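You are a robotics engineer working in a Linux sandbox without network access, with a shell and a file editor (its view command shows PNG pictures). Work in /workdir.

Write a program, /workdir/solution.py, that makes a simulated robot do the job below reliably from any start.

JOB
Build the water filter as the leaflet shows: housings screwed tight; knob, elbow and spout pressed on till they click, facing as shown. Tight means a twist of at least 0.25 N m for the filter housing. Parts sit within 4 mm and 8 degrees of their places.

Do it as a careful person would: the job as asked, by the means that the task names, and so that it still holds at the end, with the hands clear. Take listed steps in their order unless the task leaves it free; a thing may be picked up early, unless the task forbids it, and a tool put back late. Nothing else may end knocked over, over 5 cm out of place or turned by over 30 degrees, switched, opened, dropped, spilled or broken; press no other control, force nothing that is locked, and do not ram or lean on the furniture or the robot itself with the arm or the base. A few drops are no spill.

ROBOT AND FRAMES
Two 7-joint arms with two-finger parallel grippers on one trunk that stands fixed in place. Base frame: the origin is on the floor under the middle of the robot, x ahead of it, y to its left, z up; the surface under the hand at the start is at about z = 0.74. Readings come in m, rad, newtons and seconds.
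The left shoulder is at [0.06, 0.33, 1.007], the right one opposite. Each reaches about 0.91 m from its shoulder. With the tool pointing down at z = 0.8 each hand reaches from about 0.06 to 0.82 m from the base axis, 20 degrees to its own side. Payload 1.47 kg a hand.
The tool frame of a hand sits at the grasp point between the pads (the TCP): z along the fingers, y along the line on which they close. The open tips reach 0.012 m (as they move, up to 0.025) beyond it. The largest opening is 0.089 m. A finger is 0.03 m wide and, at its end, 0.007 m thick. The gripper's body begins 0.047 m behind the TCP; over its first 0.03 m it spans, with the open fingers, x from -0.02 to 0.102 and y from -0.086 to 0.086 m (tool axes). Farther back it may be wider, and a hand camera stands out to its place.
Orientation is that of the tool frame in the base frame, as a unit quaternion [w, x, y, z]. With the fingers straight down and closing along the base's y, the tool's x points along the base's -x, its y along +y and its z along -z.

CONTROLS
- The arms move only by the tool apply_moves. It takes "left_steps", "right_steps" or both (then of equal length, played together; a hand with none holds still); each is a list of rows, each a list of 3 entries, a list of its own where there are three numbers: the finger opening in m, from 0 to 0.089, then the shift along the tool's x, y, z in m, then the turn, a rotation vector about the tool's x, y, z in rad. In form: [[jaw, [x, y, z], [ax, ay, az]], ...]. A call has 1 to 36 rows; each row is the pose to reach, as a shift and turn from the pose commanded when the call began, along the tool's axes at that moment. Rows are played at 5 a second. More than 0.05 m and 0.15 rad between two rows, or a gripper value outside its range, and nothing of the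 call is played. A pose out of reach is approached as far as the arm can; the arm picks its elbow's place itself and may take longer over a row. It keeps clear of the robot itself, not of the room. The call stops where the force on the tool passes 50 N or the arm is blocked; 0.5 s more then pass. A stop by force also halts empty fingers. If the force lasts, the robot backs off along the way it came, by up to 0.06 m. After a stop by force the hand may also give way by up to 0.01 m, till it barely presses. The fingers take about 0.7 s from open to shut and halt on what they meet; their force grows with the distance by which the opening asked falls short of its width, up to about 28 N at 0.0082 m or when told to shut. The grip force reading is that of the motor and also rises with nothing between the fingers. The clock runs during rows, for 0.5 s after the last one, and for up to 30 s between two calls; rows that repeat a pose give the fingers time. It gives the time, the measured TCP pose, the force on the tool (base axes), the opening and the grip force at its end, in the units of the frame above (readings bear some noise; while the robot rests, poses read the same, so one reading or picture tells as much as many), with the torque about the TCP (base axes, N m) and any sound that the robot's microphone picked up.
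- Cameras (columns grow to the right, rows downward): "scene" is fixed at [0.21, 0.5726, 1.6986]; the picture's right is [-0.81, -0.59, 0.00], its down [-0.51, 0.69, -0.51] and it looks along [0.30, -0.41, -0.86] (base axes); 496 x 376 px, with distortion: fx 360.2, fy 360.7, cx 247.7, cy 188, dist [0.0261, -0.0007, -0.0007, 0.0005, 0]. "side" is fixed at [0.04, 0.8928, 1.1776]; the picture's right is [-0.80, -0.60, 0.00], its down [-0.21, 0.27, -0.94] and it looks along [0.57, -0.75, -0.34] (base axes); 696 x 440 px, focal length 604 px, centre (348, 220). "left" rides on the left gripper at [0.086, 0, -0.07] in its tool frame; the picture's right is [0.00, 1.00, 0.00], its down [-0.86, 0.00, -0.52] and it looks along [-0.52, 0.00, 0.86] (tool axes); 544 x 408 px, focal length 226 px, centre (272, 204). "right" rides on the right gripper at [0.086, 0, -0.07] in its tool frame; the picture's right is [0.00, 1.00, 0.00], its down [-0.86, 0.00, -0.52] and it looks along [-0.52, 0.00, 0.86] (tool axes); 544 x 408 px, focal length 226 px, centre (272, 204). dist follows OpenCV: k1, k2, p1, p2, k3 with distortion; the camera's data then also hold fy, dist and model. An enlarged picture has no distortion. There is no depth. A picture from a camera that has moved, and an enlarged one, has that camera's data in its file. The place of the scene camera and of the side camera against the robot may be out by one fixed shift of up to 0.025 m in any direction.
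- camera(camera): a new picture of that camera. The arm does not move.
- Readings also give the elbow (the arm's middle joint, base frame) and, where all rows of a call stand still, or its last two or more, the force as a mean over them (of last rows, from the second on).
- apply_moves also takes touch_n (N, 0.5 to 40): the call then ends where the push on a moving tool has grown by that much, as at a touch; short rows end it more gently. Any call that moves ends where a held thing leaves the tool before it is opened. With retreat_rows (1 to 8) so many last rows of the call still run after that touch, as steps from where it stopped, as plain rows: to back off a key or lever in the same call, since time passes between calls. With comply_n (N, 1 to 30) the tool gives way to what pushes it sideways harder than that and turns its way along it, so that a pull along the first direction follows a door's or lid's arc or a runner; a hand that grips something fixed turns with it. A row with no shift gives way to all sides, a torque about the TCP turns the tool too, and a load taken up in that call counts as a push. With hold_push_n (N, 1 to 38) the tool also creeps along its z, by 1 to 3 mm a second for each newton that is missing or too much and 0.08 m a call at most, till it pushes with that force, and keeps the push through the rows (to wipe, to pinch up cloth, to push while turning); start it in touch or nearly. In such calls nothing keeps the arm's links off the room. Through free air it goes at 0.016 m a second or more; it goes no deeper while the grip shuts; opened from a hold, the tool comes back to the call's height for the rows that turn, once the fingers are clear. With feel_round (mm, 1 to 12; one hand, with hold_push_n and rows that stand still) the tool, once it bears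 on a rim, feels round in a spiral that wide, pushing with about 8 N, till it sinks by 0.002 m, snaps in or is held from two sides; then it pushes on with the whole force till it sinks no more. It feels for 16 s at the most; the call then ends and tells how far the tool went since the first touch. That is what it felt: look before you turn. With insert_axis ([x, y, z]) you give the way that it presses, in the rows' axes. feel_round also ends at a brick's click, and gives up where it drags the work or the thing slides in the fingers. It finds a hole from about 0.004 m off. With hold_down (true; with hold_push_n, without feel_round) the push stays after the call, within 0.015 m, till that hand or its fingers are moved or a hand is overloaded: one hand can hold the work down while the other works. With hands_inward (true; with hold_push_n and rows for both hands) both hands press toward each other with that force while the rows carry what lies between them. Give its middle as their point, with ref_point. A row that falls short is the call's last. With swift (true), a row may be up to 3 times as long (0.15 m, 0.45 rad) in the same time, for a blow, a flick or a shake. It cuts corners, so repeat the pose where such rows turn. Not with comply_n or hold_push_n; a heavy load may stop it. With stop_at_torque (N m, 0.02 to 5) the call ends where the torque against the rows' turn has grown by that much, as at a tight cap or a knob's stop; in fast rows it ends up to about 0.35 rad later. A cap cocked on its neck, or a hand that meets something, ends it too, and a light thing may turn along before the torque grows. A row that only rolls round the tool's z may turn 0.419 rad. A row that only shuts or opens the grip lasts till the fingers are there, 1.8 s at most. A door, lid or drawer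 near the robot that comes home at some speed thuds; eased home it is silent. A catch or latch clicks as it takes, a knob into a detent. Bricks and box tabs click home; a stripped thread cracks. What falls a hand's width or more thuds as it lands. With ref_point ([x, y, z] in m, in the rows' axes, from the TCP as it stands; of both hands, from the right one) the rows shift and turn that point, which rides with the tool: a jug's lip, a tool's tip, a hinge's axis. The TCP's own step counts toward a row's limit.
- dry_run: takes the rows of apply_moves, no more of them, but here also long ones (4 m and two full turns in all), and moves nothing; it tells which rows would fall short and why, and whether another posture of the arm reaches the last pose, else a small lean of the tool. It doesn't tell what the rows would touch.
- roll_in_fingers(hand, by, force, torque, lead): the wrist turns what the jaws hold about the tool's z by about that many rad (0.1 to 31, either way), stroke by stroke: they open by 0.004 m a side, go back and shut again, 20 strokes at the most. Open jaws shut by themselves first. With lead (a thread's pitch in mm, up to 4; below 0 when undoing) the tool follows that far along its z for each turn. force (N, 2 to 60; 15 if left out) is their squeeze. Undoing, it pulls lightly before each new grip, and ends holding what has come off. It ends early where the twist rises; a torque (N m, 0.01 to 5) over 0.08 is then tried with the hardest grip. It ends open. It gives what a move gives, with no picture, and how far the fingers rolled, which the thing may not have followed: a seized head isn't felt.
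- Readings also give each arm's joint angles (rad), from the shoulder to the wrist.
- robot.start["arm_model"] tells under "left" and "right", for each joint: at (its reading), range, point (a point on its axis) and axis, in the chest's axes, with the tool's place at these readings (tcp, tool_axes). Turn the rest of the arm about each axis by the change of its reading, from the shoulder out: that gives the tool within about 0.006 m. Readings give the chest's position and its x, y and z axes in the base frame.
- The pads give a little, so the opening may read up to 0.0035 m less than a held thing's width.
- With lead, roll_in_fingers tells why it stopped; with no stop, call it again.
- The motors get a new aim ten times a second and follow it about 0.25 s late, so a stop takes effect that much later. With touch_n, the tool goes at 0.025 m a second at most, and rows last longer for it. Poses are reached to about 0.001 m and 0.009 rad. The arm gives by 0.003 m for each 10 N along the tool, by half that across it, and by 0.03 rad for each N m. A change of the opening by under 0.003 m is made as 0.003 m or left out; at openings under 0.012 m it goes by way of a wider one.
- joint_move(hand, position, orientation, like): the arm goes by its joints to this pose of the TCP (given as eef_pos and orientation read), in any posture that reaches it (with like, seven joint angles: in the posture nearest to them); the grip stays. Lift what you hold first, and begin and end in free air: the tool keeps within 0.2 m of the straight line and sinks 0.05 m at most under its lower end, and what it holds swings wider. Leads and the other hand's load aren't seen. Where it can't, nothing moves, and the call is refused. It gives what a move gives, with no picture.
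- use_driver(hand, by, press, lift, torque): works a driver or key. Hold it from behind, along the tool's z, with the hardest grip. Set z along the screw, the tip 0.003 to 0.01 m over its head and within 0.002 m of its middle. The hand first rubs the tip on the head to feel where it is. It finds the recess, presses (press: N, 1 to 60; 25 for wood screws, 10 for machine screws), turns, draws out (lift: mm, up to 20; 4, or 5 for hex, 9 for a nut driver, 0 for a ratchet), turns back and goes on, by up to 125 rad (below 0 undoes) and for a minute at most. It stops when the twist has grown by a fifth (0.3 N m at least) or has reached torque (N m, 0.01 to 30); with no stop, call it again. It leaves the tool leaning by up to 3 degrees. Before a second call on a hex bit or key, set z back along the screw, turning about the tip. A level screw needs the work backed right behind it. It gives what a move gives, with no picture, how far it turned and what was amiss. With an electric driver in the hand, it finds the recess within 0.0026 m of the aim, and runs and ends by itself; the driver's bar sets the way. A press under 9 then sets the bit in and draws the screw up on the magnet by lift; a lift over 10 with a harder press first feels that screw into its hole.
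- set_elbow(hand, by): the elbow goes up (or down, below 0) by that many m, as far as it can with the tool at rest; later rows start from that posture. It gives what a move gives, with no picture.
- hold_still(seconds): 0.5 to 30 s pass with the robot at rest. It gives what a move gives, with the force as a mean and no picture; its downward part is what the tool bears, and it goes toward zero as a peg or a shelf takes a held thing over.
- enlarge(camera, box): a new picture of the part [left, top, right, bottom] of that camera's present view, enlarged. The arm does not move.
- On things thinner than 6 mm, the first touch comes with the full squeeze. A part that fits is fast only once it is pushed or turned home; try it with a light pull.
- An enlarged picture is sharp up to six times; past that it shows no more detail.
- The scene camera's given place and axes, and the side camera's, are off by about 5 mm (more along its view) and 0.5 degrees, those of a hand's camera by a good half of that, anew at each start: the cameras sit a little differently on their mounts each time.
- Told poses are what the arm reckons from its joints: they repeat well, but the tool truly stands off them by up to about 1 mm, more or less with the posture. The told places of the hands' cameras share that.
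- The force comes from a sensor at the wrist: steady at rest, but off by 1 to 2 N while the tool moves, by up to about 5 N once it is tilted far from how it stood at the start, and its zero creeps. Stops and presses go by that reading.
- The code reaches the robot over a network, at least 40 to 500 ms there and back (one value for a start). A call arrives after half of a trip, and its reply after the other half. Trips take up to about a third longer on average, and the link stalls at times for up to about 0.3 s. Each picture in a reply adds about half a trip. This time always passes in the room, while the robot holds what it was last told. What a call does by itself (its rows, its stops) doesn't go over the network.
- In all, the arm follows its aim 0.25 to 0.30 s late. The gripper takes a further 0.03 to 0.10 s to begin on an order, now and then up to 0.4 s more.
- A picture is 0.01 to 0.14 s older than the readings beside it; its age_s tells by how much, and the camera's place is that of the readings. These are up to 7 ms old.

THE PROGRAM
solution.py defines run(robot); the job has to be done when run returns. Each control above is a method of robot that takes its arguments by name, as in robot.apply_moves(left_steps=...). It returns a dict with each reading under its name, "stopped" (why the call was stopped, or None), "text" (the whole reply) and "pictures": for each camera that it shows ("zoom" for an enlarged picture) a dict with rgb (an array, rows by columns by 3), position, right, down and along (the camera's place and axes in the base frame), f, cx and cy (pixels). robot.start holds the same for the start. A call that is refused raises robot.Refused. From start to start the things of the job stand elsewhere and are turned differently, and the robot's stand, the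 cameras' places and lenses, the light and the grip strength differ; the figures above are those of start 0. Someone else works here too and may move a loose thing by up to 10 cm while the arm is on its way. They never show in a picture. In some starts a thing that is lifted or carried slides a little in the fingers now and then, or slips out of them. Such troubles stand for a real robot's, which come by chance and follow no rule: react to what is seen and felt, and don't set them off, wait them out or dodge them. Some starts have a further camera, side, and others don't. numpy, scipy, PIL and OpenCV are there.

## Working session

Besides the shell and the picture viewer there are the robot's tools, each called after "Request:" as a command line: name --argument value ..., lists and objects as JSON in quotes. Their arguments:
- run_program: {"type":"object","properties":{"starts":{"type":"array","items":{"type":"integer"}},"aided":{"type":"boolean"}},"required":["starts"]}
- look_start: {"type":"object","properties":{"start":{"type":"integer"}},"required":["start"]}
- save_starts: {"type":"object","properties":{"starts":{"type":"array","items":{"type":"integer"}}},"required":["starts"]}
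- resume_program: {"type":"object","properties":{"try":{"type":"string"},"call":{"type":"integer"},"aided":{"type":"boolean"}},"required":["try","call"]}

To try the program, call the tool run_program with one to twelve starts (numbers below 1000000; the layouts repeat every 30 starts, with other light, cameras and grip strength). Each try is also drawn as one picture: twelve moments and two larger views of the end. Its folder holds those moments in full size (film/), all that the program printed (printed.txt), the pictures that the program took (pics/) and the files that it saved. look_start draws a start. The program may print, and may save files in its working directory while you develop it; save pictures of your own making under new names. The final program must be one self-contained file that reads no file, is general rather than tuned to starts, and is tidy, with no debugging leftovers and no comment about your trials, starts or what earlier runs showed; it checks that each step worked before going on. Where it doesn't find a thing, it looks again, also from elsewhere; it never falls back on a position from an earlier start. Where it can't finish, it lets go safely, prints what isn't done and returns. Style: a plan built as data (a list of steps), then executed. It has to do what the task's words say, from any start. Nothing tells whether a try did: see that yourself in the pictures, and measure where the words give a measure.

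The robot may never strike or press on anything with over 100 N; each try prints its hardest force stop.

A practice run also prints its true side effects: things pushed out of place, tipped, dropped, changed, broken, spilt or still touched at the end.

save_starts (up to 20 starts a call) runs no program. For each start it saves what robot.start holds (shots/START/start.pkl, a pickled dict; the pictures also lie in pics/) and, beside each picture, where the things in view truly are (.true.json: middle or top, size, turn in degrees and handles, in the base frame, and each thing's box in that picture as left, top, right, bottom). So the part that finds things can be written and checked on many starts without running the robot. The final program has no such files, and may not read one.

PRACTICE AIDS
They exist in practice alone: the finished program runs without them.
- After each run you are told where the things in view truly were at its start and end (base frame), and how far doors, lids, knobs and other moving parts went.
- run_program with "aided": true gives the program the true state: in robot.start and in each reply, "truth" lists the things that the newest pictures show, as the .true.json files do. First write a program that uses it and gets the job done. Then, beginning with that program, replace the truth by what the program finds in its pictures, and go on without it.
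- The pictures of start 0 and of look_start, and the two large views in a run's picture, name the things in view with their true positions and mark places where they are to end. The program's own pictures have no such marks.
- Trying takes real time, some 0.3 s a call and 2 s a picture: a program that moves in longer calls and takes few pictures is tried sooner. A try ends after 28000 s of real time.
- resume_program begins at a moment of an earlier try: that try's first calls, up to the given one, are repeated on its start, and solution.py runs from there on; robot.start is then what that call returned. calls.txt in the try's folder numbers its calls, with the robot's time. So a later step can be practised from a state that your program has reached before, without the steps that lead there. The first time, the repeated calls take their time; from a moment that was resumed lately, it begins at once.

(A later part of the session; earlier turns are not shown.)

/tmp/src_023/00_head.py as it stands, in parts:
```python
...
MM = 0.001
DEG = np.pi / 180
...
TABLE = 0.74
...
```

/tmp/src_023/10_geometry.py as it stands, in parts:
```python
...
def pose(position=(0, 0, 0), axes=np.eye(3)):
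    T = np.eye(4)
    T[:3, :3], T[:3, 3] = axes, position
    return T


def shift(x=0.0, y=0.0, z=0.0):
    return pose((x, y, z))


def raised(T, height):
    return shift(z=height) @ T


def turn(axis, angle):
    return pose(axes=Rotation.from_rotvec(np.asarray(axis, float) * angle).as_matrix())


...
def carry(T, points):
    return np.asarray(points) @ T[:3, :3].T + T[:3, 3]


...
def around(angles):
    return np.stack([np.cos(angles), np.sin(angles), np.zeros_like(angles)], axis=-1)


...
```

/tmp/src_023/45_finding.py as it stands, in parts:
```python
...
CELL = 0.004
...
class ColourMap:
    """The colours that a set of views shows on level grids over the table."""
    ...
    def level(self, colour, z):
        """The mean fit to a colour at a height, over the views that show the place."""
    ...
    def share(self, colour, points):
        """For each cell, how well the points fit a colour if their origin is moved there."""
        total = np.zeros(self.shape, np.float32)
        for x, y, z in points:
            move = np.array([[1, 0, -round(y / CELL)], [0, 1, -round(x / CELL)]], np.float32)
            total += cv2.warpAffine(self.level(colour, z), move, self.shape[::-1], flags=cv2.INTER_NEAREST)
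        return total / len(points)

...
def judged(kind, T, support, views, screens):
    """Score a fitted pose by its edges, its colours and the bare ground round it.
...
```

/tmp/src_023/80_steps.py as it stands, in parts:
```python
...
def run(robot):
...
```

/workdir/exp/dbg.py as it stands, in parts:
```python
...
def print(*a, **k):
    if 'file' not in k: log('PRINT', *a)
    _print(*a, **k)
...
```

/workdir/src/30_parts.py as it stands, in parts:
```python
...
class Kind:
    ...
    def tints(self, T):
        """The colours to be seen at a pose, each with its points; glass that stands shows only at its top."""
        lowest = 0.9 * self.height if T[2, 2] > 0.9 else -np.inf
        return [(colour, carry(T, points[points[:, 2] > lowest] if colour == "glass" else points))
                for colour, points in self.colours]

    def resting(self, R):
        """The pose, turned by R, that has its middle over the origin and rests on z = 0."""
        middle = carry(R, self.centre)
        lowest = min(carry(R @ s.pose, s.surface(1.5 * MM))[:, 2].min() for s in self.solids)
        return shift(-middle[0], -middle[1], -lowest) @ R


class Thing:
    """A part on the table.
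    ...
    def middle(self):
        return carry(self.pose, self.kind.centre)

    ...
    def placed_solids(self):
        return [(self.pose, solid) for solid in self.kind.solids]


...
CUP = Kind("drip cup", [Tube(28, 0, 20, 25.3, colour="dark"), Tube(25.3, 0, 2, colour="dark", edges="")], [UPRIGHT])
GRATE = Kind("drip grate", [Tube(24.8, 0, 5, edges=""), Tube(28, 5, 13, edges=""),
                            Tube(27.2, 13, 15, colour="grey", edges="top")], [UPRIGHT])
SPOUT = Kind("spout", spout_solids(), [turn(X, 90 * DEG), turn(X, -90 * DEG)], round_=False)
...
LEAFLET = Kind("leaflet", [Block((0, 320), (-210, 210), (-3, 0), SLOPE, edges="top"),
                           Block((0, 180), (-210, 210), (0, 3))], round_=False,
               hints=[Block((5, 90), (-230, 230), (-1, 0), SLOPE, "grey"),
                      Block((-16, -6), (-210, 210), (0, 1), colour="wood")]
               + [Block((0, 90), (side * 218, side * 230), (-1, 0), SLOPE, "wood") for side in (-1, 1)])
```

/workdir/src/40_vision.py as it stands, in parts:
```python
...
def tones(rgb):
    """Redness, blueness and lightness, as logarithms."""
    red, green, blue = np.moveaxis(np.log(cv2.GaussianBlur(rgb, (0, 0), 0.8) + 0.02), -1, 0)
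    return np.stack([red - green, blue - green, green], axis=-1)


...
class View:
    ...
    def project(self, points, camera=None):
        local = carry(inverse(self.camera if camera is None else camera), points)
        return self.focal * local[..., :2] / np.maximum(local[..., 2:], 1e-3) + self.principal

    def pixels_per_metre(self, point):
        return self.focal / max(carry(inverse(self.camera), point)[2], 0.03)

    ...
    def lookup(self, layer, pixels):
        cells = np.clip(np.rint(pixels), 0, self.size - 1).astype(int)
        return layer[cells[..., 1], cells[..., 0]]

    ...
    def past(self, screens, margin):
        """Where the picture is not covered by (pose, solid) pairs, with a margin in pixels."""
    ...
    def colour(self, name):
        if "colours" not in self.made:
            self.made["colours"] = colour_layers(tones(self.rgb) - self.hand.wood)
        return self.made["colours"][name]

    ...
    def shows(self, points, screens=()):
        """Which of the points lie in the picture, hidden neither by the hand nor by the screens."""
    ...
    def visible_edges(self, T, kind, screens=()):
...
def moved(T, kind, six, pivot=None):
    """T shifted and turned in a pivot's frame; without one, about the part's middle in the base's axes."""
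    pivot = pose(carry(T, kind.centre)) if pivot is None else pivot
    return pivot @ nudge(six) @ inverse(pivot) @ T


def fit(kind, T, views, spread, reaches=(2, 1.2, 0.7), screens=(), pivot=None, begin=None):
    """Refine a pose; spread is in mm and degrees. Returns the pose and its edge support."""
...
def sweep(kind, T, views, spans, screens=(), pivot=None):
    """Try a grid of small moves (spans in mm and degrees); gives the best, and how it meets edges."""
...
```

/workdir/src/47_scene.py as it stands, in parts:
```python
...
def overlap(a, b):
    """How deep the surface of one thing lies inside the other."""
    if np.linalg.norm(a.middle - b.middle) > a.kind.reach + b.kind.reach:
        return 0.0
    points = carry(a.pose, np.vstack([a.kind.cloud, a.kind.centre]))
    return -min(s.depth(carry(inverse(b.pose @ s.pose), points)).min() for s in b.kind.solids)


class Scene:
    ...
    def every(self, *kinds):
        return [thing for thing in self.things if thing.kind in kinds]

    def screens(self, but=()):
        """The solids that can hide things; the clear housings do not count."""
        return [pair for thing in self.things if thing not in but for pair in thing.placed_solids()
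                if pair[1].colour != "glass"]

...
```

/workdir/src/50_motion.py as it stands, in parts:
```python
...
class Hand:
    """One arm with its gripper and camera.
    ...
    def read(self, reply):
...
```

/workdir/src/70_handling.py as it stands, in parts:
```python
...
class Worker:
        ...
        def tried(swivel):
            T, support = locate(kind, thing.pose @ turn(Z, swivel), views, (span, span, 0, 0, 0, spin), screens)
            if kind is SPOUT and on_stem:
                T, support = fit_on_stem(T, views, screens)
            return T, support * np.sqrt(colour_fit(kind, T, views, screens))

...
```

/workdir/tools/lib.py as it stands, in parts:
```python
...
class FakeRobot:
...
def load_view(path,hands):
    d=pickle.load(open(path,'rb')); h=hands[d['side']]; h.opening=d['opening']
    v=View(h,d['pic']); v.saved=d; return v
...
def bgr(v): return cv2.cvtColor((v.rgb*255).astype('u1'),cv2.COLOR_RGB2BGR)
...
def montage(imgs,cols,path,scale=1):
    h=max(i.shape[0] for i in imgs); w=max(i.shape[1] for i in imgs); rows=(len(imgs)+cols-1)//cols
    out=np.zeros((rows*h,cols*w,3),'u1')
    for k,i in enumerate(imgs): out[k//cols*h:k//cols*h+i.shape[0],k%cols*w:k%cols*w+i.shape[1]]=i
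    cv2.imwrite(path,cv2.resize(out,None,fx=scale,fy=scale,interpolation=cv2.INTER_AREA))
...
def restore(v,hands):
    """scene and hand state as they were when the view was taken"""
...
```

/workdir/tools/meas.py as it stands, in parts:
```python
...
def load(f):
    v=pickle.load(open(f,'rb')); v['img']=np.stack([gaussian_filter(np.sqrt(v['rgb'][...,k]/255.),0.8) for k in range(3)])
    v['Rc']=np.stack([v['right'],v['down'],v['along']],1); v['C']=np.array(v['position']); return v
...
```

```bash
cd /workdir; grep -a "FORCED" runs/024_*/log.txt | cut -c6-110; ls runs/024_start71/film; cat tools/show.py | head -20; for s in 70 71 74 77 78 79 103; do echo "== $s"; grep -a -A3000 "FORCED DROP spout" runs/024_start$s/log.txt | grep -a "claim\|doubtful\|TAKE\|SIGHT\|PRINT" | head -7 | cut -c1-170; done
```

```text
024_start103/log.txt:[200 398s] FORCED DROP blue cartridge [0.5598 0.0662 0.8817]
024_start103/log.txt:[244 497s] FORCED DROP end plug [0.5904 0.2202 0.9043]
024_start103/log.txt:[288 571s] FORCED DROP end plug [0.3588 0.2563 0.8107]
024_start103/log.txt:[429 1050s] FORCED DROP filter housing [ 0.3911 -0.253   0.8748]
024_start103/log.txt:[600 1506s] FORCED DROP drip cup [0.6417 0.579  0.8989]
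024_start103/log.txt:[671 1645s] FORCED DROP spout [ 0.6838 -0.2461  0.8635]
024_start106/log.txt:[66 143s] FORCED DROP sealing ring [0.709  0.2297 0.8186]
024_start106/log.txt:[477 1219s] FORCED DROP filter housing [ 0.4017 -0.3051  0.8495]
024_start106/log.txt:[552 1472s] FORCED DROP tap knob [ 0.4958 -0.213   0.8314]
024_start106/log.txt:[634 1667s] FORCED DROP inlet elbow [ 0.4602 -0.0267  0.8523]
024_start106/log.txt:[732 1888s] FORCED DROP drip grate [0.466  0.1572 0.8755]
024_start70/log.txt:[691 1781s] FORCED DROP spout [ 0.6634 -0.3884  0.8635]
024_start71/log.txt:[528 1338s] FORCED DROP inlet elbow [ 0.4911 -0.0542  0.8328]
024_start71/log.txt:[661 1620s] FORCED DROP spout [ 0.6186 -0.0832  0.8879]
024_start72/log.txt:[228 486s] FORCED DROP blue cartridge [0.4554 0.0306 0.8595]
024_start74/log.txt:[637 1662s] FORCED DROP drip grate [0.5383 0.4819 0.8758]
024_start74/log.txt:[685 1748s] FORCED DROP spout [ 0.6414 -0.1372  0.8729]
024_start75/log.txt:[108 211s] FORCED DROP sealing ring [0.6828 0.196  0.8365]
024_start77/log.txt:[566 1358s] FORCED DROP spout [ 0.6046 -0.0821  0.8877]
024_start78/log.txt:[169 336s] FORCED DROP white cartridge [0.5535 0.3008 0.8559]
024_start78/log.txt:[613 1454s] FORCED DROP drip grate [0.329  0.1984 0.8023]
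024_start78/log.txt:[665 1550s] FORCED DROP spout [ 0.6209 -0.1651  0.8814]
024_start79/log.txt:[605 1471s] FORCED DROP spout [ 0.6859 -0.3592  0.8634]
00_0s.png
01_49s.png
02_126s.png
03_221s.png
04_341s.png
05_538s.png
06_832s.png
07_1043s.png
08_1313s.png
09_1630s.png
10_2011s.png
11_2459s.png
# show.py run start:view ...   overlays of held thing / scene
exec(open('/workdir/tools/lib.py').read())
ims=[]; run=sys.argv[1]
for a in sys.argv[2:]:
    n,k=map(int,a.split(':')); hands={s:Hand(FakeRobot(n),s) for s in ('left','right')}
    v=load_view(f'/workdir/runs/{run}_start{n}/v{k:03d}.pkl',hands); S=restore(v,hands); d=v.saved
    th=[(KINDS[d['held']],v.tool@d['hold'])] if d['held'] else [(t.kind,t.pose) for t in S.things if t.kind not in (LEAFLET,BASE) and v.may_show(t.kind,t.pose)]
    W=int(os.environ.get('W',480)); im=cv2.resize(draw(v,th,1),(W,W*3//4)); cv2.putText(im,a,(5,20),0,.7,(0,255,255),2); ims.append(im)
montage(ims,min(len(ims),int(os.environ.get('C',3))),'/tmp/m.png')
== 70
[692 1782s] PRINT spout pressed into the o: the spout slipped out of the fingers
[700 1797s] doubtful v113 [('spout', [0.631, -0.368, 0.867])]
[700 1797s] claim spout 0.29 [ 0.62  -0.357  0.832] z1.0 | spout 0.26 [ 0.568 -0.169  0.781] z0.0 LEFT ['spout']
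[710 1821s] doubtful v118 [('spout', [0.631, -0.368, 0.867])]
[710 1821s] claim spout 0.38 [ 0.616 -0.365  0.84 ] z1.0 | spout 0.31 [ 0.618 -0.36   0.836] z1.0 | spout 0.28 [ 0.623 -0.357  0.831] z1.0 LEFT ['spout']
[721 1853s] doubtful v123 [('spout', [0.631, -0.368, 0.867])]
[721 1853s] claim spout 0.38 [ 0.616 -0.365  0.84 ] z1.0 | spout 0.31 [ 0.618 -0.36   0.836] z1.0 | spout 0.28 [ 0.623 -0.357  0.831] z1.0 LEFT ['spout']
== 71
[662 1621s] PRINT spout pressed into the o: the spout slipped out of the fingers
[669 1634s] doubtful v117 [('spout', [0.585, -0.064, 0.891])]
[669 1634s] claim  LEFT ['spout']
[679 1656s] doubtful v122 [('spout', [0.585, -0.064, 0.891])]
[679 1656s] claim spout 0.40 [ 0.407 -0.582  0.831] z1.0 LEFT []
[683 1676s] TAKE [ 0.407 -0.582  0.831] spout r c10.3 g3.0 w9 p40 [yaw108 lean40>yaw-105 lean39] to [ 0.599 -0.029  0.79 ]
[690 1701s] SIGHT spout 0.05618397916397263 [ 0.3788 -0.6012  0.768 ] yaw -146.4
== 74
[686 1749s] PRINT spout pressed into the o: the spout slipped out of the fingers
[693 1762s] doubtful v105 [('spout', [0.608, -0.119, 0.876])]
[693 1762s] claim spout 0.28 [0.568 0.044 0.781] z0.0 | spout 0.27 [0.564 0.001 0.832] z1.0 LEFT ['spout']
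[703 1785s] doubtful v110 [('spout', [0.608, -0.119, 0.876])]
[703 1785s] claim spout 0.39 [ 0.433 -0.551  0.831] z1.0 | spout 0.35 [ 0.954 -0.372  0.749] z0.0 | spout 0.35 [ 0.954 -0.372  0.749] z0.0 | spout 0.32 [ 0.931 -0.35   0.
[715 1816s] doubtful v115 [('spout', [0.608, -0.119, 0.876])]
[715 1816s] claim spout 0.39 [ 0.433 -0.551  0.831] z1.0 | spout 0.35 [ 0.954 -0.372  0.749] z0.0 | spout 0.35 [ 0.954 -0.372  0.749] z0.0 | spout 0.32 [ 0.931 -0.35   0.
== 77
[567 1359s] PRINT spout pressed into the o: the spout slipped out of the fingers
[574 1370s] doubtful v92 [('spout', [0.571, -0.064, 0.89])]
[574 1370s] claim spout 0.52 [ 0.519 -0.103  0.749] z0.0 | spout 0.29 [ 0.576 -0.043  0.781] z0.0 | spout 0.26 [ 0.563 -0.041  0.832] z1.0 | spout 0.26 [ 0.56  -0.043  0.
[577 1382s] PRINT spout pressed into the o: the spout lies where no hand can take it
[583 1420s] doubtful v96 []
[583 1420s] claim spout 0.47 [ 0.522 -0.109  0.749] z0.0 | spout 0.44 [ 0.522 -0.104  0.749] z0.0 | spout 0.29 [ 0.564 -0.079  0.832] z1.0 | spout 0.28 [ 0.552 -0.034  0.
[586 1432s] PRINT spout pressed into the o: the spout lies where no hand can take it
== 78
[666 1551s] PRINT spout pressed into the o: the spout slipped out of the fingers
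[673 1563s] doubtful v111 [('spout', [0.588, -0.146, 0.885])]
[673 1563s] claim spout 0.36 [ 0.573 -0.104  0.777] z0.3 | spout 0.34 [ 0.573 -0.104  0.781] z0.0 | spout 0.28 [ 0.578 -0.105  0.781] z0.0 LEFT ['spout']
[683 1584s] doubtful v116 [('spout', [0.588, -0.146, 0.885])]
[683 1584s] claim spout 0.42 [ 0.392 -0.6    0.831] z1.0 | spout 0.36 [ 0.41  -0.596  0.832] z1.0 | spout 0.34 [ 0.413 -0.593  0.834] z1.0 | spout 0.33 [ 0.386 -0.608  0.
[688 1605s] TAKE [ 0.392 -0.6    0.831] spout r c9.9 g3.0 w9 p40 [yaw173 lean39>yaw-44 lean40] to [ 0.6   -0.081  0.79 ]
[695 1630s] SIGHT spout 0.08524230414307674 [ 0.3657 -0.6203  0.768 ] yaw -141.9
== 79
[606 1472s] PRINT spout pressed into the o: the spout slipped out of the fingers
[613 1485s] doubtful v97 [('spout', [0.656, -0.335, 0.866])]
[613 1485s] claim spout 0.44 [ 0.584 -0.279  0.751] z-0.0 LEFT []
[616 1496s] TAKE [ 0.584 -0.279  0.751] spout r c5.4 g0.0 w9 p-50 [yaw121 lean41>yaw90 lean50] to [ 0.6   -0.131  0.79 ]
[622 1505s] SIGHT spout 0.4090323051223287 [ 0.6463 -0.3159  0.7537] yaw 34.3
[653 1558s] SIGHT spout 0.48267259621019154 [ 0.5993 -0.1309  0.789 ] yaw 2.0
[659 1565s] doubtful v106 []
== 103
[672 1646s] PRINT spout pressed into the o: the spout slipped out of the fingers
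[679 1660s] doubtful v118 [('spout', [0.653, -0.224, 0.867])]
[679 1660s] claim spout 0.45 [ 0.636 -0.219  0.832] z1.0 | spout 0.42 [ 0.635 -0.22   0.832] z1.0 | spout 0.39 [ 0.637 -0.22   0.831] z1.0 | spout 0.34 [ 0.581 -0.017  0.
[682 1674s] TAKE [ 0.636 -0.219  0.832] spout r c6.0 g0.0 w9 p-50 [yaw75 lean50>yaw90 lean50] to [ 0.601 -0.028  0.79 ]
[689 1687s] SIGHT spout 0.4344315936782673 [ 0.6691 -0.2275  0.768 ] yaw -13.7
[722 1745s] SIGHT spout 0.5309332670087492 [ 0.6004 -0.0288  0.789 ] yaw 2.1
[728 1753s] doubtful v127 []
```

```bash
cd /workdir; cat > tools/raw.py <<'E'
# raw.py run start:view[:x0,y0,x1,y1] ... plain pictures -> /tmp/m.png
import sys,pickle,cv2,numpy as np,os
ims=[];W=int(os.environ.get('W',420));C=int(os.environ.get('C',3))
for a in sys.argv[2:]:
    p=a.split(':'); d=pickle.load(open(f'/workdir/runs/{sys.argv[1]}_start{p[0]}/v{int(p[1]):03d}.pkl','rb')); im=cv2.cvtColor(d['pic']['rgb'],cv2.COLOR_RGB2BGR)
    if len(p)>2: x0,y0,x1,y1=map(int,p[2].split(',')); im=im[y0:y1,x0:x1]
    im=cv2.resize(im,(W,W*3//4),interpolation=cv2.INTER_CUBIC); cv2.putText(im,':'.join(p[:2]),(5,20),0,.7,(0,255,255),2); ims.append(im)
while len(ims)%C: ims.append(np.zeros_like(ims[0]))
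cv2.imwrite('/tmp/m.png',np.vstack([np.hstack(ims[i:i+C]) for i in range(0,len(ims),C)]))
E
grep -a -A12 "FORCED" runs/024_start75/log.txt | grep -a "doubtful\|claim" | cut -c1-200;  grep -a -A200 "FORCED DROP drip grate" runs/024_start106/log.txt | grep -av "^\S* \S*   \.\|locate" | head -14 | cut -c1-200; ls runs/024_start75/v*.pkl | tail -1;  ls runs/024_start106/v*.pkl | tail -1; python3 tools/raw.py 024 70:112 71:116 74:104 77:91 78:110 79:96
```

```text
[118 227s] doubtful v35 [('sealing ring', [0.657, 0.194, 0.815])]
[118 227s] claim sealing r 0.70 [0.654 0.194 0.784] z0.9 | sealing r 0.70 [0.654 0.194 0.784] z0.9 | sealing r 0.70 [0.654 0.194 0.784] z0.9 | sealing r 0.44 [0.653 0.193 0.774] z1.0 | sealing r 0.43 
[732 1888s] FORCED DROP drip grate [0.466  0.1572 0.8755]
[733 1889s] PRINT grate onto the cup: the drip grate slipped out of the fingers
[739 1895s] doubtful v119 [('drip grate', [0.466, 0.157, 0.855])]
[739 1895s] claim drip grat 0.73 [ 0.526 -0.073  0.794] z1.0 | drip grat 0.55 [ 0.525 -0.07   0.79 ] z0.9 | drip grat 0.27 [0.509 0.189 0.78 ] z1.0 LEFT []
[739 1895s] TAKE [ 0.526 -0.073  0.794] drip grate l c1.0 g0.0 w55 p0 [yaw45 lean0>yaw30 lean0] to [ 0.529 -0.079  0.787]
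[748 1915s] PRINT grate onto the cup: the drip grate did not come between the fingers
[756 1929s] doubtful v123 [('drip grate', [0.524, -0.08, 0.794])]
[756 1929s] claim drip grat 0.67 [ 0.533 -0.085  0.787] z1.0 | drip grat 0.65 [ 0.533 -0.084  0.79 ] z1.0 | drip grat 0.64 [ 0.534 -0.085  0.79 ] z1.0 | drip grat 0.60 [ 0.537 -0.083  0.78 ] z1.0 | dr
[756 1929s] PRINT grate onto the cup: the drip grate lies where no hand can take it
[762 1966s] doubtful v126 []
[762 1966s] claim drip grat 0.67 [ 0.533 -0.085  0.787] z1.0 | drip grat 0.54 [ 0.533 -0.084  0.79 ] z1.0 | drip grat 0.52 [ 0.532 -0.084  0.788] z1.0 | drip grat 0.50 [ 0.533 -0.082  0.786] z1.0 | dr
[762 1966s] PRINT grate onto the cup: the drip grate lies where no hand can take it
[768 2003s] doubtful v129 []
[768 2003s] claim drip grat 0.56 [ 0.533 -0.085  0.787] z1.0 | drip grat 0.46 [ 0.533 -0.084  0.788] z1.0 | drip grat 0.46 [ 0.533 -0.084  0.79 ] z1.0 | drip grat 0.42 [ 0.533 -0.082  0.786] z1.0 | dr
runs/024_start75/v056.pkl
runs/024_start106/v135.pkl
```

View /tmp/m.png

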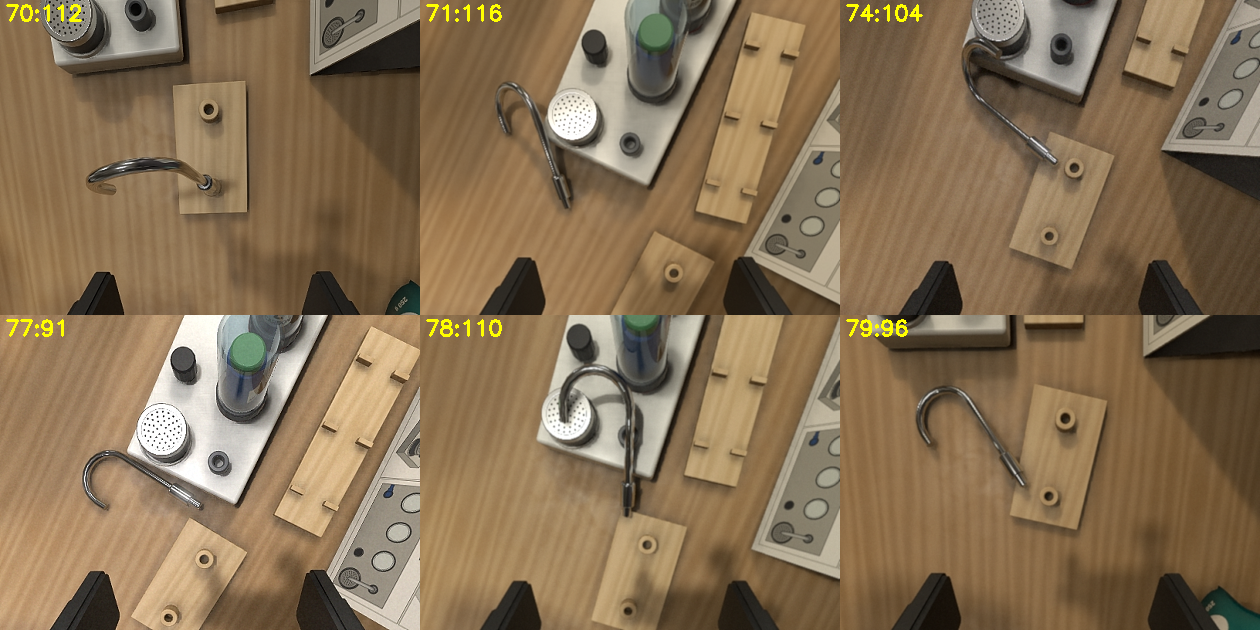

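```bash
cd /workdir
tail -n +31 tools/lib.py | cut -c1-200; cat > /tmp/t1.py <<'E'
exec(open('/workdir/tools/lib.py').read())
import collections
res=collections.defaultdict(list)
for d in sorted(glob.glob('/workdir/runs/02[34]_start*')):
    n=int(d.split('start')[1]); hands={s:Hand(FakeRobot(n),s) for s in ('left','right')}
    per=collections.defaultdict(list)
    for f in sorted(glob.glob(d+'/v*.pkl'))[20::2]:
        v=load_view(f,hands)
        if not v.saved['things'] or v.saved['held'] or v.saved['wood'] is None: continue
        S=restore(v,hands); t=None
        for th in S.every(CUP,GRATE):
            tr=[x for x in v.saved['truth'] or [] if x['name']==th.kind.name and np.linalg.norm(x['centre']-th.middle)<0.003]
            P=carry(th.pose,around(np.arange(8)*np.pi/4)*0.015+Z*(0.015 if th.kind is GRATE else 0.002))
            if tr and v.shows(P,S.screens([th])).all():
                t=tones(v.rgb)-v.hand.wood if t is None else t
                per[th.kind.name+str(th.built_in)].append(np.median(v.lookup(t[...,2],v.project(P))))
    for k,x in per.items(): res[k]+=x
for k,x in sorted(res.items()): print(k,len(x),np.percentile(x,[0,2,10,50,90,98,100]).round(2))
E
python3 /tmp/t1.py; W=420 python3 tools/raw.py 024 75:34:100,60,420,300 106:118 106:119
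```

```text
    S=Scene(); S.things=[Thing(KINDS[k],T) for k,T in d[n]]; r=FakeRobot(n)
    return S,[Hand(r,s) for s in ('left','right')]
def describe(m):
    if not m: return 'none'
    h=m.hold; G=m.target.pose@h
    f=lambda T:'yaw%d lean%d'%(heading(-T[:3,0])/DEG,angle_between(T[:3,2],-Z)/DEG)
    return '%s c%.1f w%.0f p%d>%s z%.1f %s'%(m.hand.side[0],m.cost,m.grip.width*1000,m.grip.pitch,f(G),m.target.pose[2,2],m.target.pose[:2,3].round(2))
def restore(v,hands):
    """scene and hand state as they were when the view was taken"""
    d=v.saved; h=hands[d['side']]; h.lens_error=d['lens']; h.offset=d.get('offset',np.eye(4)); h.wood=d['wood']
    S=Scene()
    for t in d['things']:
        if t[0] in KINDS: S.things.append(Thing(KINDS[t[0]],t[1])); S.things[-1].built_in=len(t)>2 and t[2]
    for h_ in S.every(HOUSING):
        for t in S.things: t.fast|=bool(h_.built_in and t.built_in and np.linalg.norm((t.middle-h_.middle)[:2])<0.01)
    return S
drip cupFalse 60 [-1.57 -1.25 -0.97 -0.53 -0.21 -0.09 -0.02]
drip cupTrue 6 [-1.21 -1.21 -1.2  -1.11 -1.01 -0.94 -0.93]
drip grateFalse 60 [-0.98 -0.73 -0.63  0.03  0.6   0.71  0.76]
drip grateTrue 87 [-0.97 -0.72 -0.36  0.08  0.66  0.79  0.81]
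```

View /tmp/m.png

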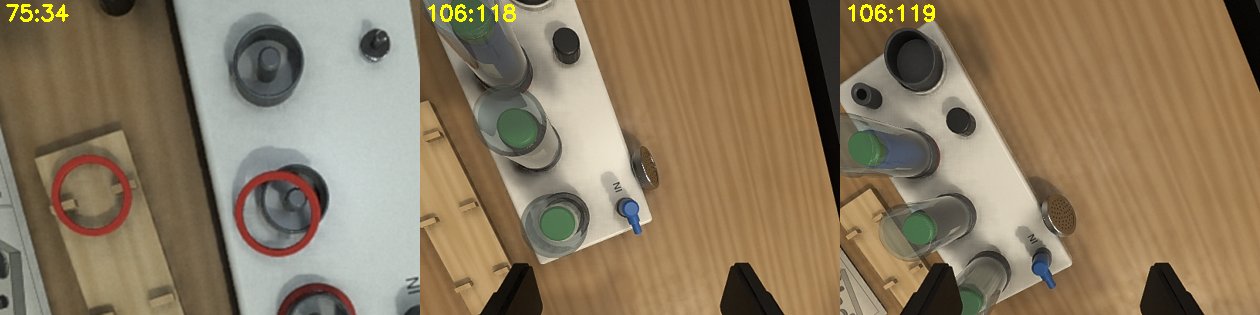

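```bash
cd /workdir; cat > /tmp/t1.py <<'E'
exec(open('/workdir/tools/lib.py').read())
import collections
res=collections.defaultdict(list)
for d in sorted(glob.glob('/workdir/runs/02[34]_start*')):
    n=int(d.split('start')[1]); hands={s:Hand(FakeRobot(n),s) for s in ('left','right')}
    for f in sorted(glob.glob(d+'/v*.pkl'))[20:]:
        sv=pickle.load(open(f,'rb'))
        if not sv['things'] or sv['held'] or sv['wood'] is None: continue
        v=load_view(f,hands); S=restore(v,hands)
        for th in S.every(CUP,GRATE):
            tr=[x for x in v.saved['truth'] or [] if x['name']==th.kind.name and np.linalg.norm(x['centre']-th.middle)<0.003]
            q=np.array([p for p in product(np.arange(-12,13,2.),repeat=2) if np.hypot(*p)<12.5])*MM
            P=carry(th.pose,np.c_[q,np.full(len(q),0.015 if th.kind is GRATE else 0.002 if not th.built_in else 0.028)])
            if tr and v.shows(P,S.screens([th])).all():
                sc=v.pixels_per_metre(P[0])
                res[th.kind.name+str(th.built_in)+('near' if sc>1500 else 'far')].append(v.lookup(v.colour('busy'),v.project(P)).mean()/255)
for k,x in sorted(res.items()): print(k,len(x),np.percentile(x,[0,2,10,50,90,98,100]).round(2))
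E
python3 /tmp/t1.py; cat tools/evalscene.py | head -30 | cut -c1-220
```

```text
drip cupFalsefar 83 [0.   0.   0.   0.02 0.1  0.14 0.26]
drip cupFalsenear 45 [0.   0.   0.   0.04 0.13 0.17 0.19]
drip cupTruefar 1 [0.25 0.25 0.25 0.25 0.25 0.25 0.25]
drip grateFalsefar 71 [0.   0.   0.   0.55 0.76 0.86 0.88]
drip grateFalsenear 44 [0.01 0.19 0.24 0.29 0.46 0.82 0.86]
drip grateTruefar 132 [0.01 0.05 0.14 0.59 0.89 0.91 0.92]
drip grateTruenear 46 [0.32 0.4  0.49 0.59 0.82 0.89 0.89]
exec(open('/workdir/tools/lib.py').read())
cal=pickle.load(open('/workdir/exp/calib.pkl','rb'))
im=[]; scenes={}
for n in map(int,sys.argv[1:]):
    H,V=load_run(survey_dir(n),n); truth=pickle.load(open(survey_dir(n)+'/truth.pkl','rb'))
    for s in H: H[s].lens_error,B,H[s].wood=cal[n,s]
    W=V[:4]+V[8:12]; S=Scene(); t=time.time(); miss=S.take_stock(W)
    line=[]
    for th in S.things:
        c=[np.array(q['centre']) for q in truth if q['name']==th.kind.name]
        if c:
            e=min(np.linalg.norm(th.middle-q) for q in c)
            if e>0.004: line.append('%s off %.0f'%(th.kind.name,e*1000))
    good={};bad={}
    for f in S.finds:
        c=[np.array(q['centre']) for q in truth if q['name']==f.kind.name]
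        ok=min(np.linalg.norm(carry(f.pose,f.kind.centre)-q) for q in c)<0.012
        if not ok and f.score>0.5: line.append((f.kind.name,carry(f.pose,f.kind.centre).round(3).tolist(),round(f.pose[2,2],1)))
        (good if ok else bad).setdefault(f.kind.name[:9],[]).append(round(float(f.score),2))
    print(n,round(time.time()-t),'s miss',miss,line,' | '.join('%s %s/%s'%(k,','.join(map(str,good.get(k,[]))),max(bad.get(k,[0]))) for k in dict.fromkeys(list(good)+list(bad))),flush=True)
```

```bash
cd /workdir; cat > tools/stray.py <<'E'
exec(open('/workdir/tools/lib.py').read())
def case(run,n,ks,name):
    hands={s:Hand(FakeRobot(n),s) for s in ('left','right')}
    V=[load_view(f'/workdir/runs/{run}_start{n}/v{k:03d}.pkl',hands) for k in ks]
    for v in V[::-1]: S=restore(v,hands)
    for h in hands.values(): h.aim=h.pose=h.home
    c=[t for t in S.things if t.kind.name==name and not t.built_in]
    th=max(c,key=lambda t:t.middle[2])
    return S,V,th,list(hands.values())
def crop(v,kind,T,W=300,label=''):
    c=v.project(carry(T,kind.centre)); r=max(kind.reach*1.35,0.05)*v.pixels_per_metre(carry(T,kind.centre)); s=W/(2*r)
    A=np.array([[s,0,W/2-s*c[0]],[0,s,W/2-s*c[1]]]); im=cv2.warpAffine(bgr(v),A,(W,W),flags=cv2.INTER_CUBIC)
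    for p in v.visible_edges(T,kind).pixels: cv2.circle(im,tuple(int(x) for x in (A@np.append(p,1))*16),14,(0,255,0),-1,cv2.LINE_AA,4)
    cv2.putText(im,label,(4,16),0,.5,(0,255,255),1); return im
def brief(f): return '%.2f %s z%.2f y%.2f'%(f.score,carry(f.pose,f.kind.centre).round(3),f.pose[2,2],f.pose[2,1])
SP={70:113,71:117,74:105,77:92,78:111,79:97,103:118}
E
cat > /tmp/t2.py <<'E'
exec(open('/workdir/tools/stray.py').read())
ims=[]
for n in (71,74,77,78,79):
    k=SP[n]; S,V,th,H=case('024',n,[k-2,k-1,k],'spout'); t=time.time()
    known=[p for o in S.things if o is not th for p in o.placed_solids()]
    C=ColourMap(V,[p for o in S.every(LEAFLET) for p in o.placed_solids()])
    for i,(v,s) in enumerate(C.sights):
        s*=v.past([p for p in known if not(isinstance(p[1],Block) and p[1].half.max()>0.05)],2)
        for T,b in known:
            if isinstance(b,Block) and b.half.max()>0.05:
                m=v.past([(T,b)],0).astype('u1'); s*=1-cv2.morphologyEx(m,cv2.MORPH_GRADIENT,np.ones((7,7),'u1'))
    im=np.hstack([C.level('busy',z) for z in (0.75,0.78)])
    i0,j0=((th.middle[:2]-C.corner)/CELL).astype(int)
    ims+=[cv2.cvtColor((255*C.level('busy',z)[i0-45:i0+45,j0-50:j0+40]).astype('u1'),cv2.COLOR_GRAY2BGR) for z in (0.75,0.768,0.786)]
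montage([ims[3*j+i] for i in range(3) for j in range(5)],5,'/tmp/m.png',2.2)
E
python3 /tmp/t2.py
```

```text
(no output)
```

View /tmp/m.png

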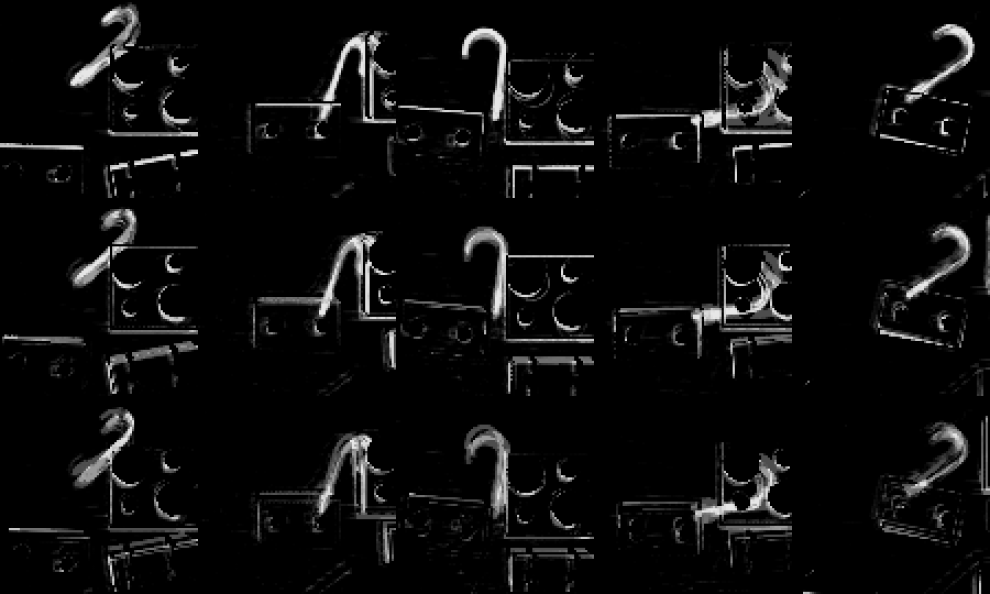

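```bash
cd /workdir; cat > /tmp/t2.py <<'E'
exec(open('/workdir/tools/stray.py').read())
ims=[]
def askew(kind):
    tilts=[np.eye(4)]+[turn(ax,s*DEG) for ax in (X,Y) for s in (-20,20)]
    return [raised(kind.resting(t@pose(axes=r[:3,:3])),TABLE+h) for r in kind.rests for t in tilts for h in (0,0.016,0.032)]
for n in (71,74,77,78,79):
    k=SP[n]; S,V,th,H=case('024',n,[k-2,k-1,k],'spout'); t=time.time()
    WORK_AREA=(th.middle[:2]-0.25,th.middle[:2]+0.25)
    C=ColourMap(V,[p for o in S.every(LEAFLET) for p in o.placed_solids()])
    P=[turn(Z,y*DEG)@r for r in askew(SPOUT) for y in range(0,360,6)]
    best=[]
    for T in P:
        m=C.share('busy',SPOUT.tints(T)[0][1]); i=np.unravel_index(m.argmax(),m.shape)
        best.append((m[i],shift(*(C.corner+CELL*np.array(i)))@T))
    best.sort(key=lambda b:-b[0]); t1=time.time()-t
    scr=S.screens([th]); finds=[]; tried=[]
    others=[o for o in S.things if o is not th]
    for m,T in best:
        here=Thing(SPOUT,T)
        if any(np.abs(here.cloud-c).max()<0.015 for c in tried) or any(overlap(here,o)>8*MM for o in others): continue
        tried.append(here.cloud)
        b,e=sweep(SPOUT,T,V,(5,5,0,0,0,4),scr); T=moved(T,SPOUT,b)
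        T,s=fit(SPOUT,T,V,(8,8,10,15,15,8),(5,4,3,2,1.2,0.7),scr)
        finds.append((s,m,judged(SPOUT,T,s,V,scr)))
        if len(finds)>=20: break
    print(n,'%.0f %.0f'%(t1,time.time()-t),' '.join('%.2f'%f[0] for f in finds))
    finds.sort(key=lambda f:-f[2].score)
    print('   ',[('%.2f %.2f '%f[:2])+brief(f[2]) for f in finds[:3]])
    ims.append(crop(V[1],SPOUT,finds[0][2].pose,250,str(n)))
montage(ims,5,'/tmp/m.png')
E
python3 /tmp/t2.py
```

```text
71 2 7 0.23 0.22 0.29 0.31 0.40 0.21 0.24 0.18 0.20 0.25 0.22 0.25 0.26 0.28 0.20 0.19 0.33 0.24 0.25 0.32
    ['0.40 0.76 0.35 [0.524 0.014 0.777] z-0.07 y-0.91', '0.32 0.70 0.26 [ 0.494 -0.012  0.791] z0.00 y-0.95', '0.33 0.71 0.24 [ 0.496 -0.013  0.775] z0.33 y-0.94']
74 2 7 0.48 0.36 0.31 0.36 0.37 0.49 0.25 0.27 0.22 0.31 0.26 0.28 0.41 0.33 0.17 0.41 0.27 0.25 0.36 0.22
    ['0.49 0.69 0.36 [ 0.575 -0.044  0.773] z0.27 y0.96', '0.48 0.74 0.35 [ 0.569 -0.048  0.776] z-0.05 y0.90', '0.41 0.68 0.35 [0.482 0.026 0.79 ] z-0.14 y0.88']
77 2 6 0.70 0.56 0.61 0.51 0.44 0.54 0.52 0.48 0.34 0.44 0.37 0.46 0.30 0.51 0.62 0.61 0.51 0.36 0.36 0.40
    ['0.70 0.89 0.68 [ 0.517 -0.108  0.747] z-0.02 y-1.00', '0.61 0.87 0.58 [ 0.517 -0.102  0.748] z-0.04 y-1.00', '0.62 0.74 0.55 [ 0.517 -0.106  0.759] z-0.03 y-0.92']
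78 2 6 0.47 0.49 0.37 0.49 0.38 0.36 0.36 0.34 0.34 0.34 0.26 0.33 0.39 0.38 0.36 0.33 0.37 0.32 0.42 0.29
    ['0.49 0.87 0.46 [ 0.575 -0.106  0.792] z0.37 y-0.93', '0.49 0.84 0.45 [ 0.575 -0.108  0.799] z0.39 y-0.91', '0.47 0.88 0.44 [ 0.572 -0.106  0.788] z0.35 y-0.94']
79 2 6 0.63 0.39 0.40 0.54 0.42 0.44 0.45 0.51 0.35 0.43 0.42 0.30 0.39 0.28 0.34 0.27 0.31 0.30 0.47 0.34
    ['0.63 0.79 0.56 [ 0.582 -0.279  0.748] z-0.04 y-1.00', '0.54 0.71 0.47 [ 0.585 -0.277  0.747] z-0.01 y-1.00', '0.51 0.69 0.41 [ 0.581 -0.285  0.757] z-0.05 y-0.94']
```

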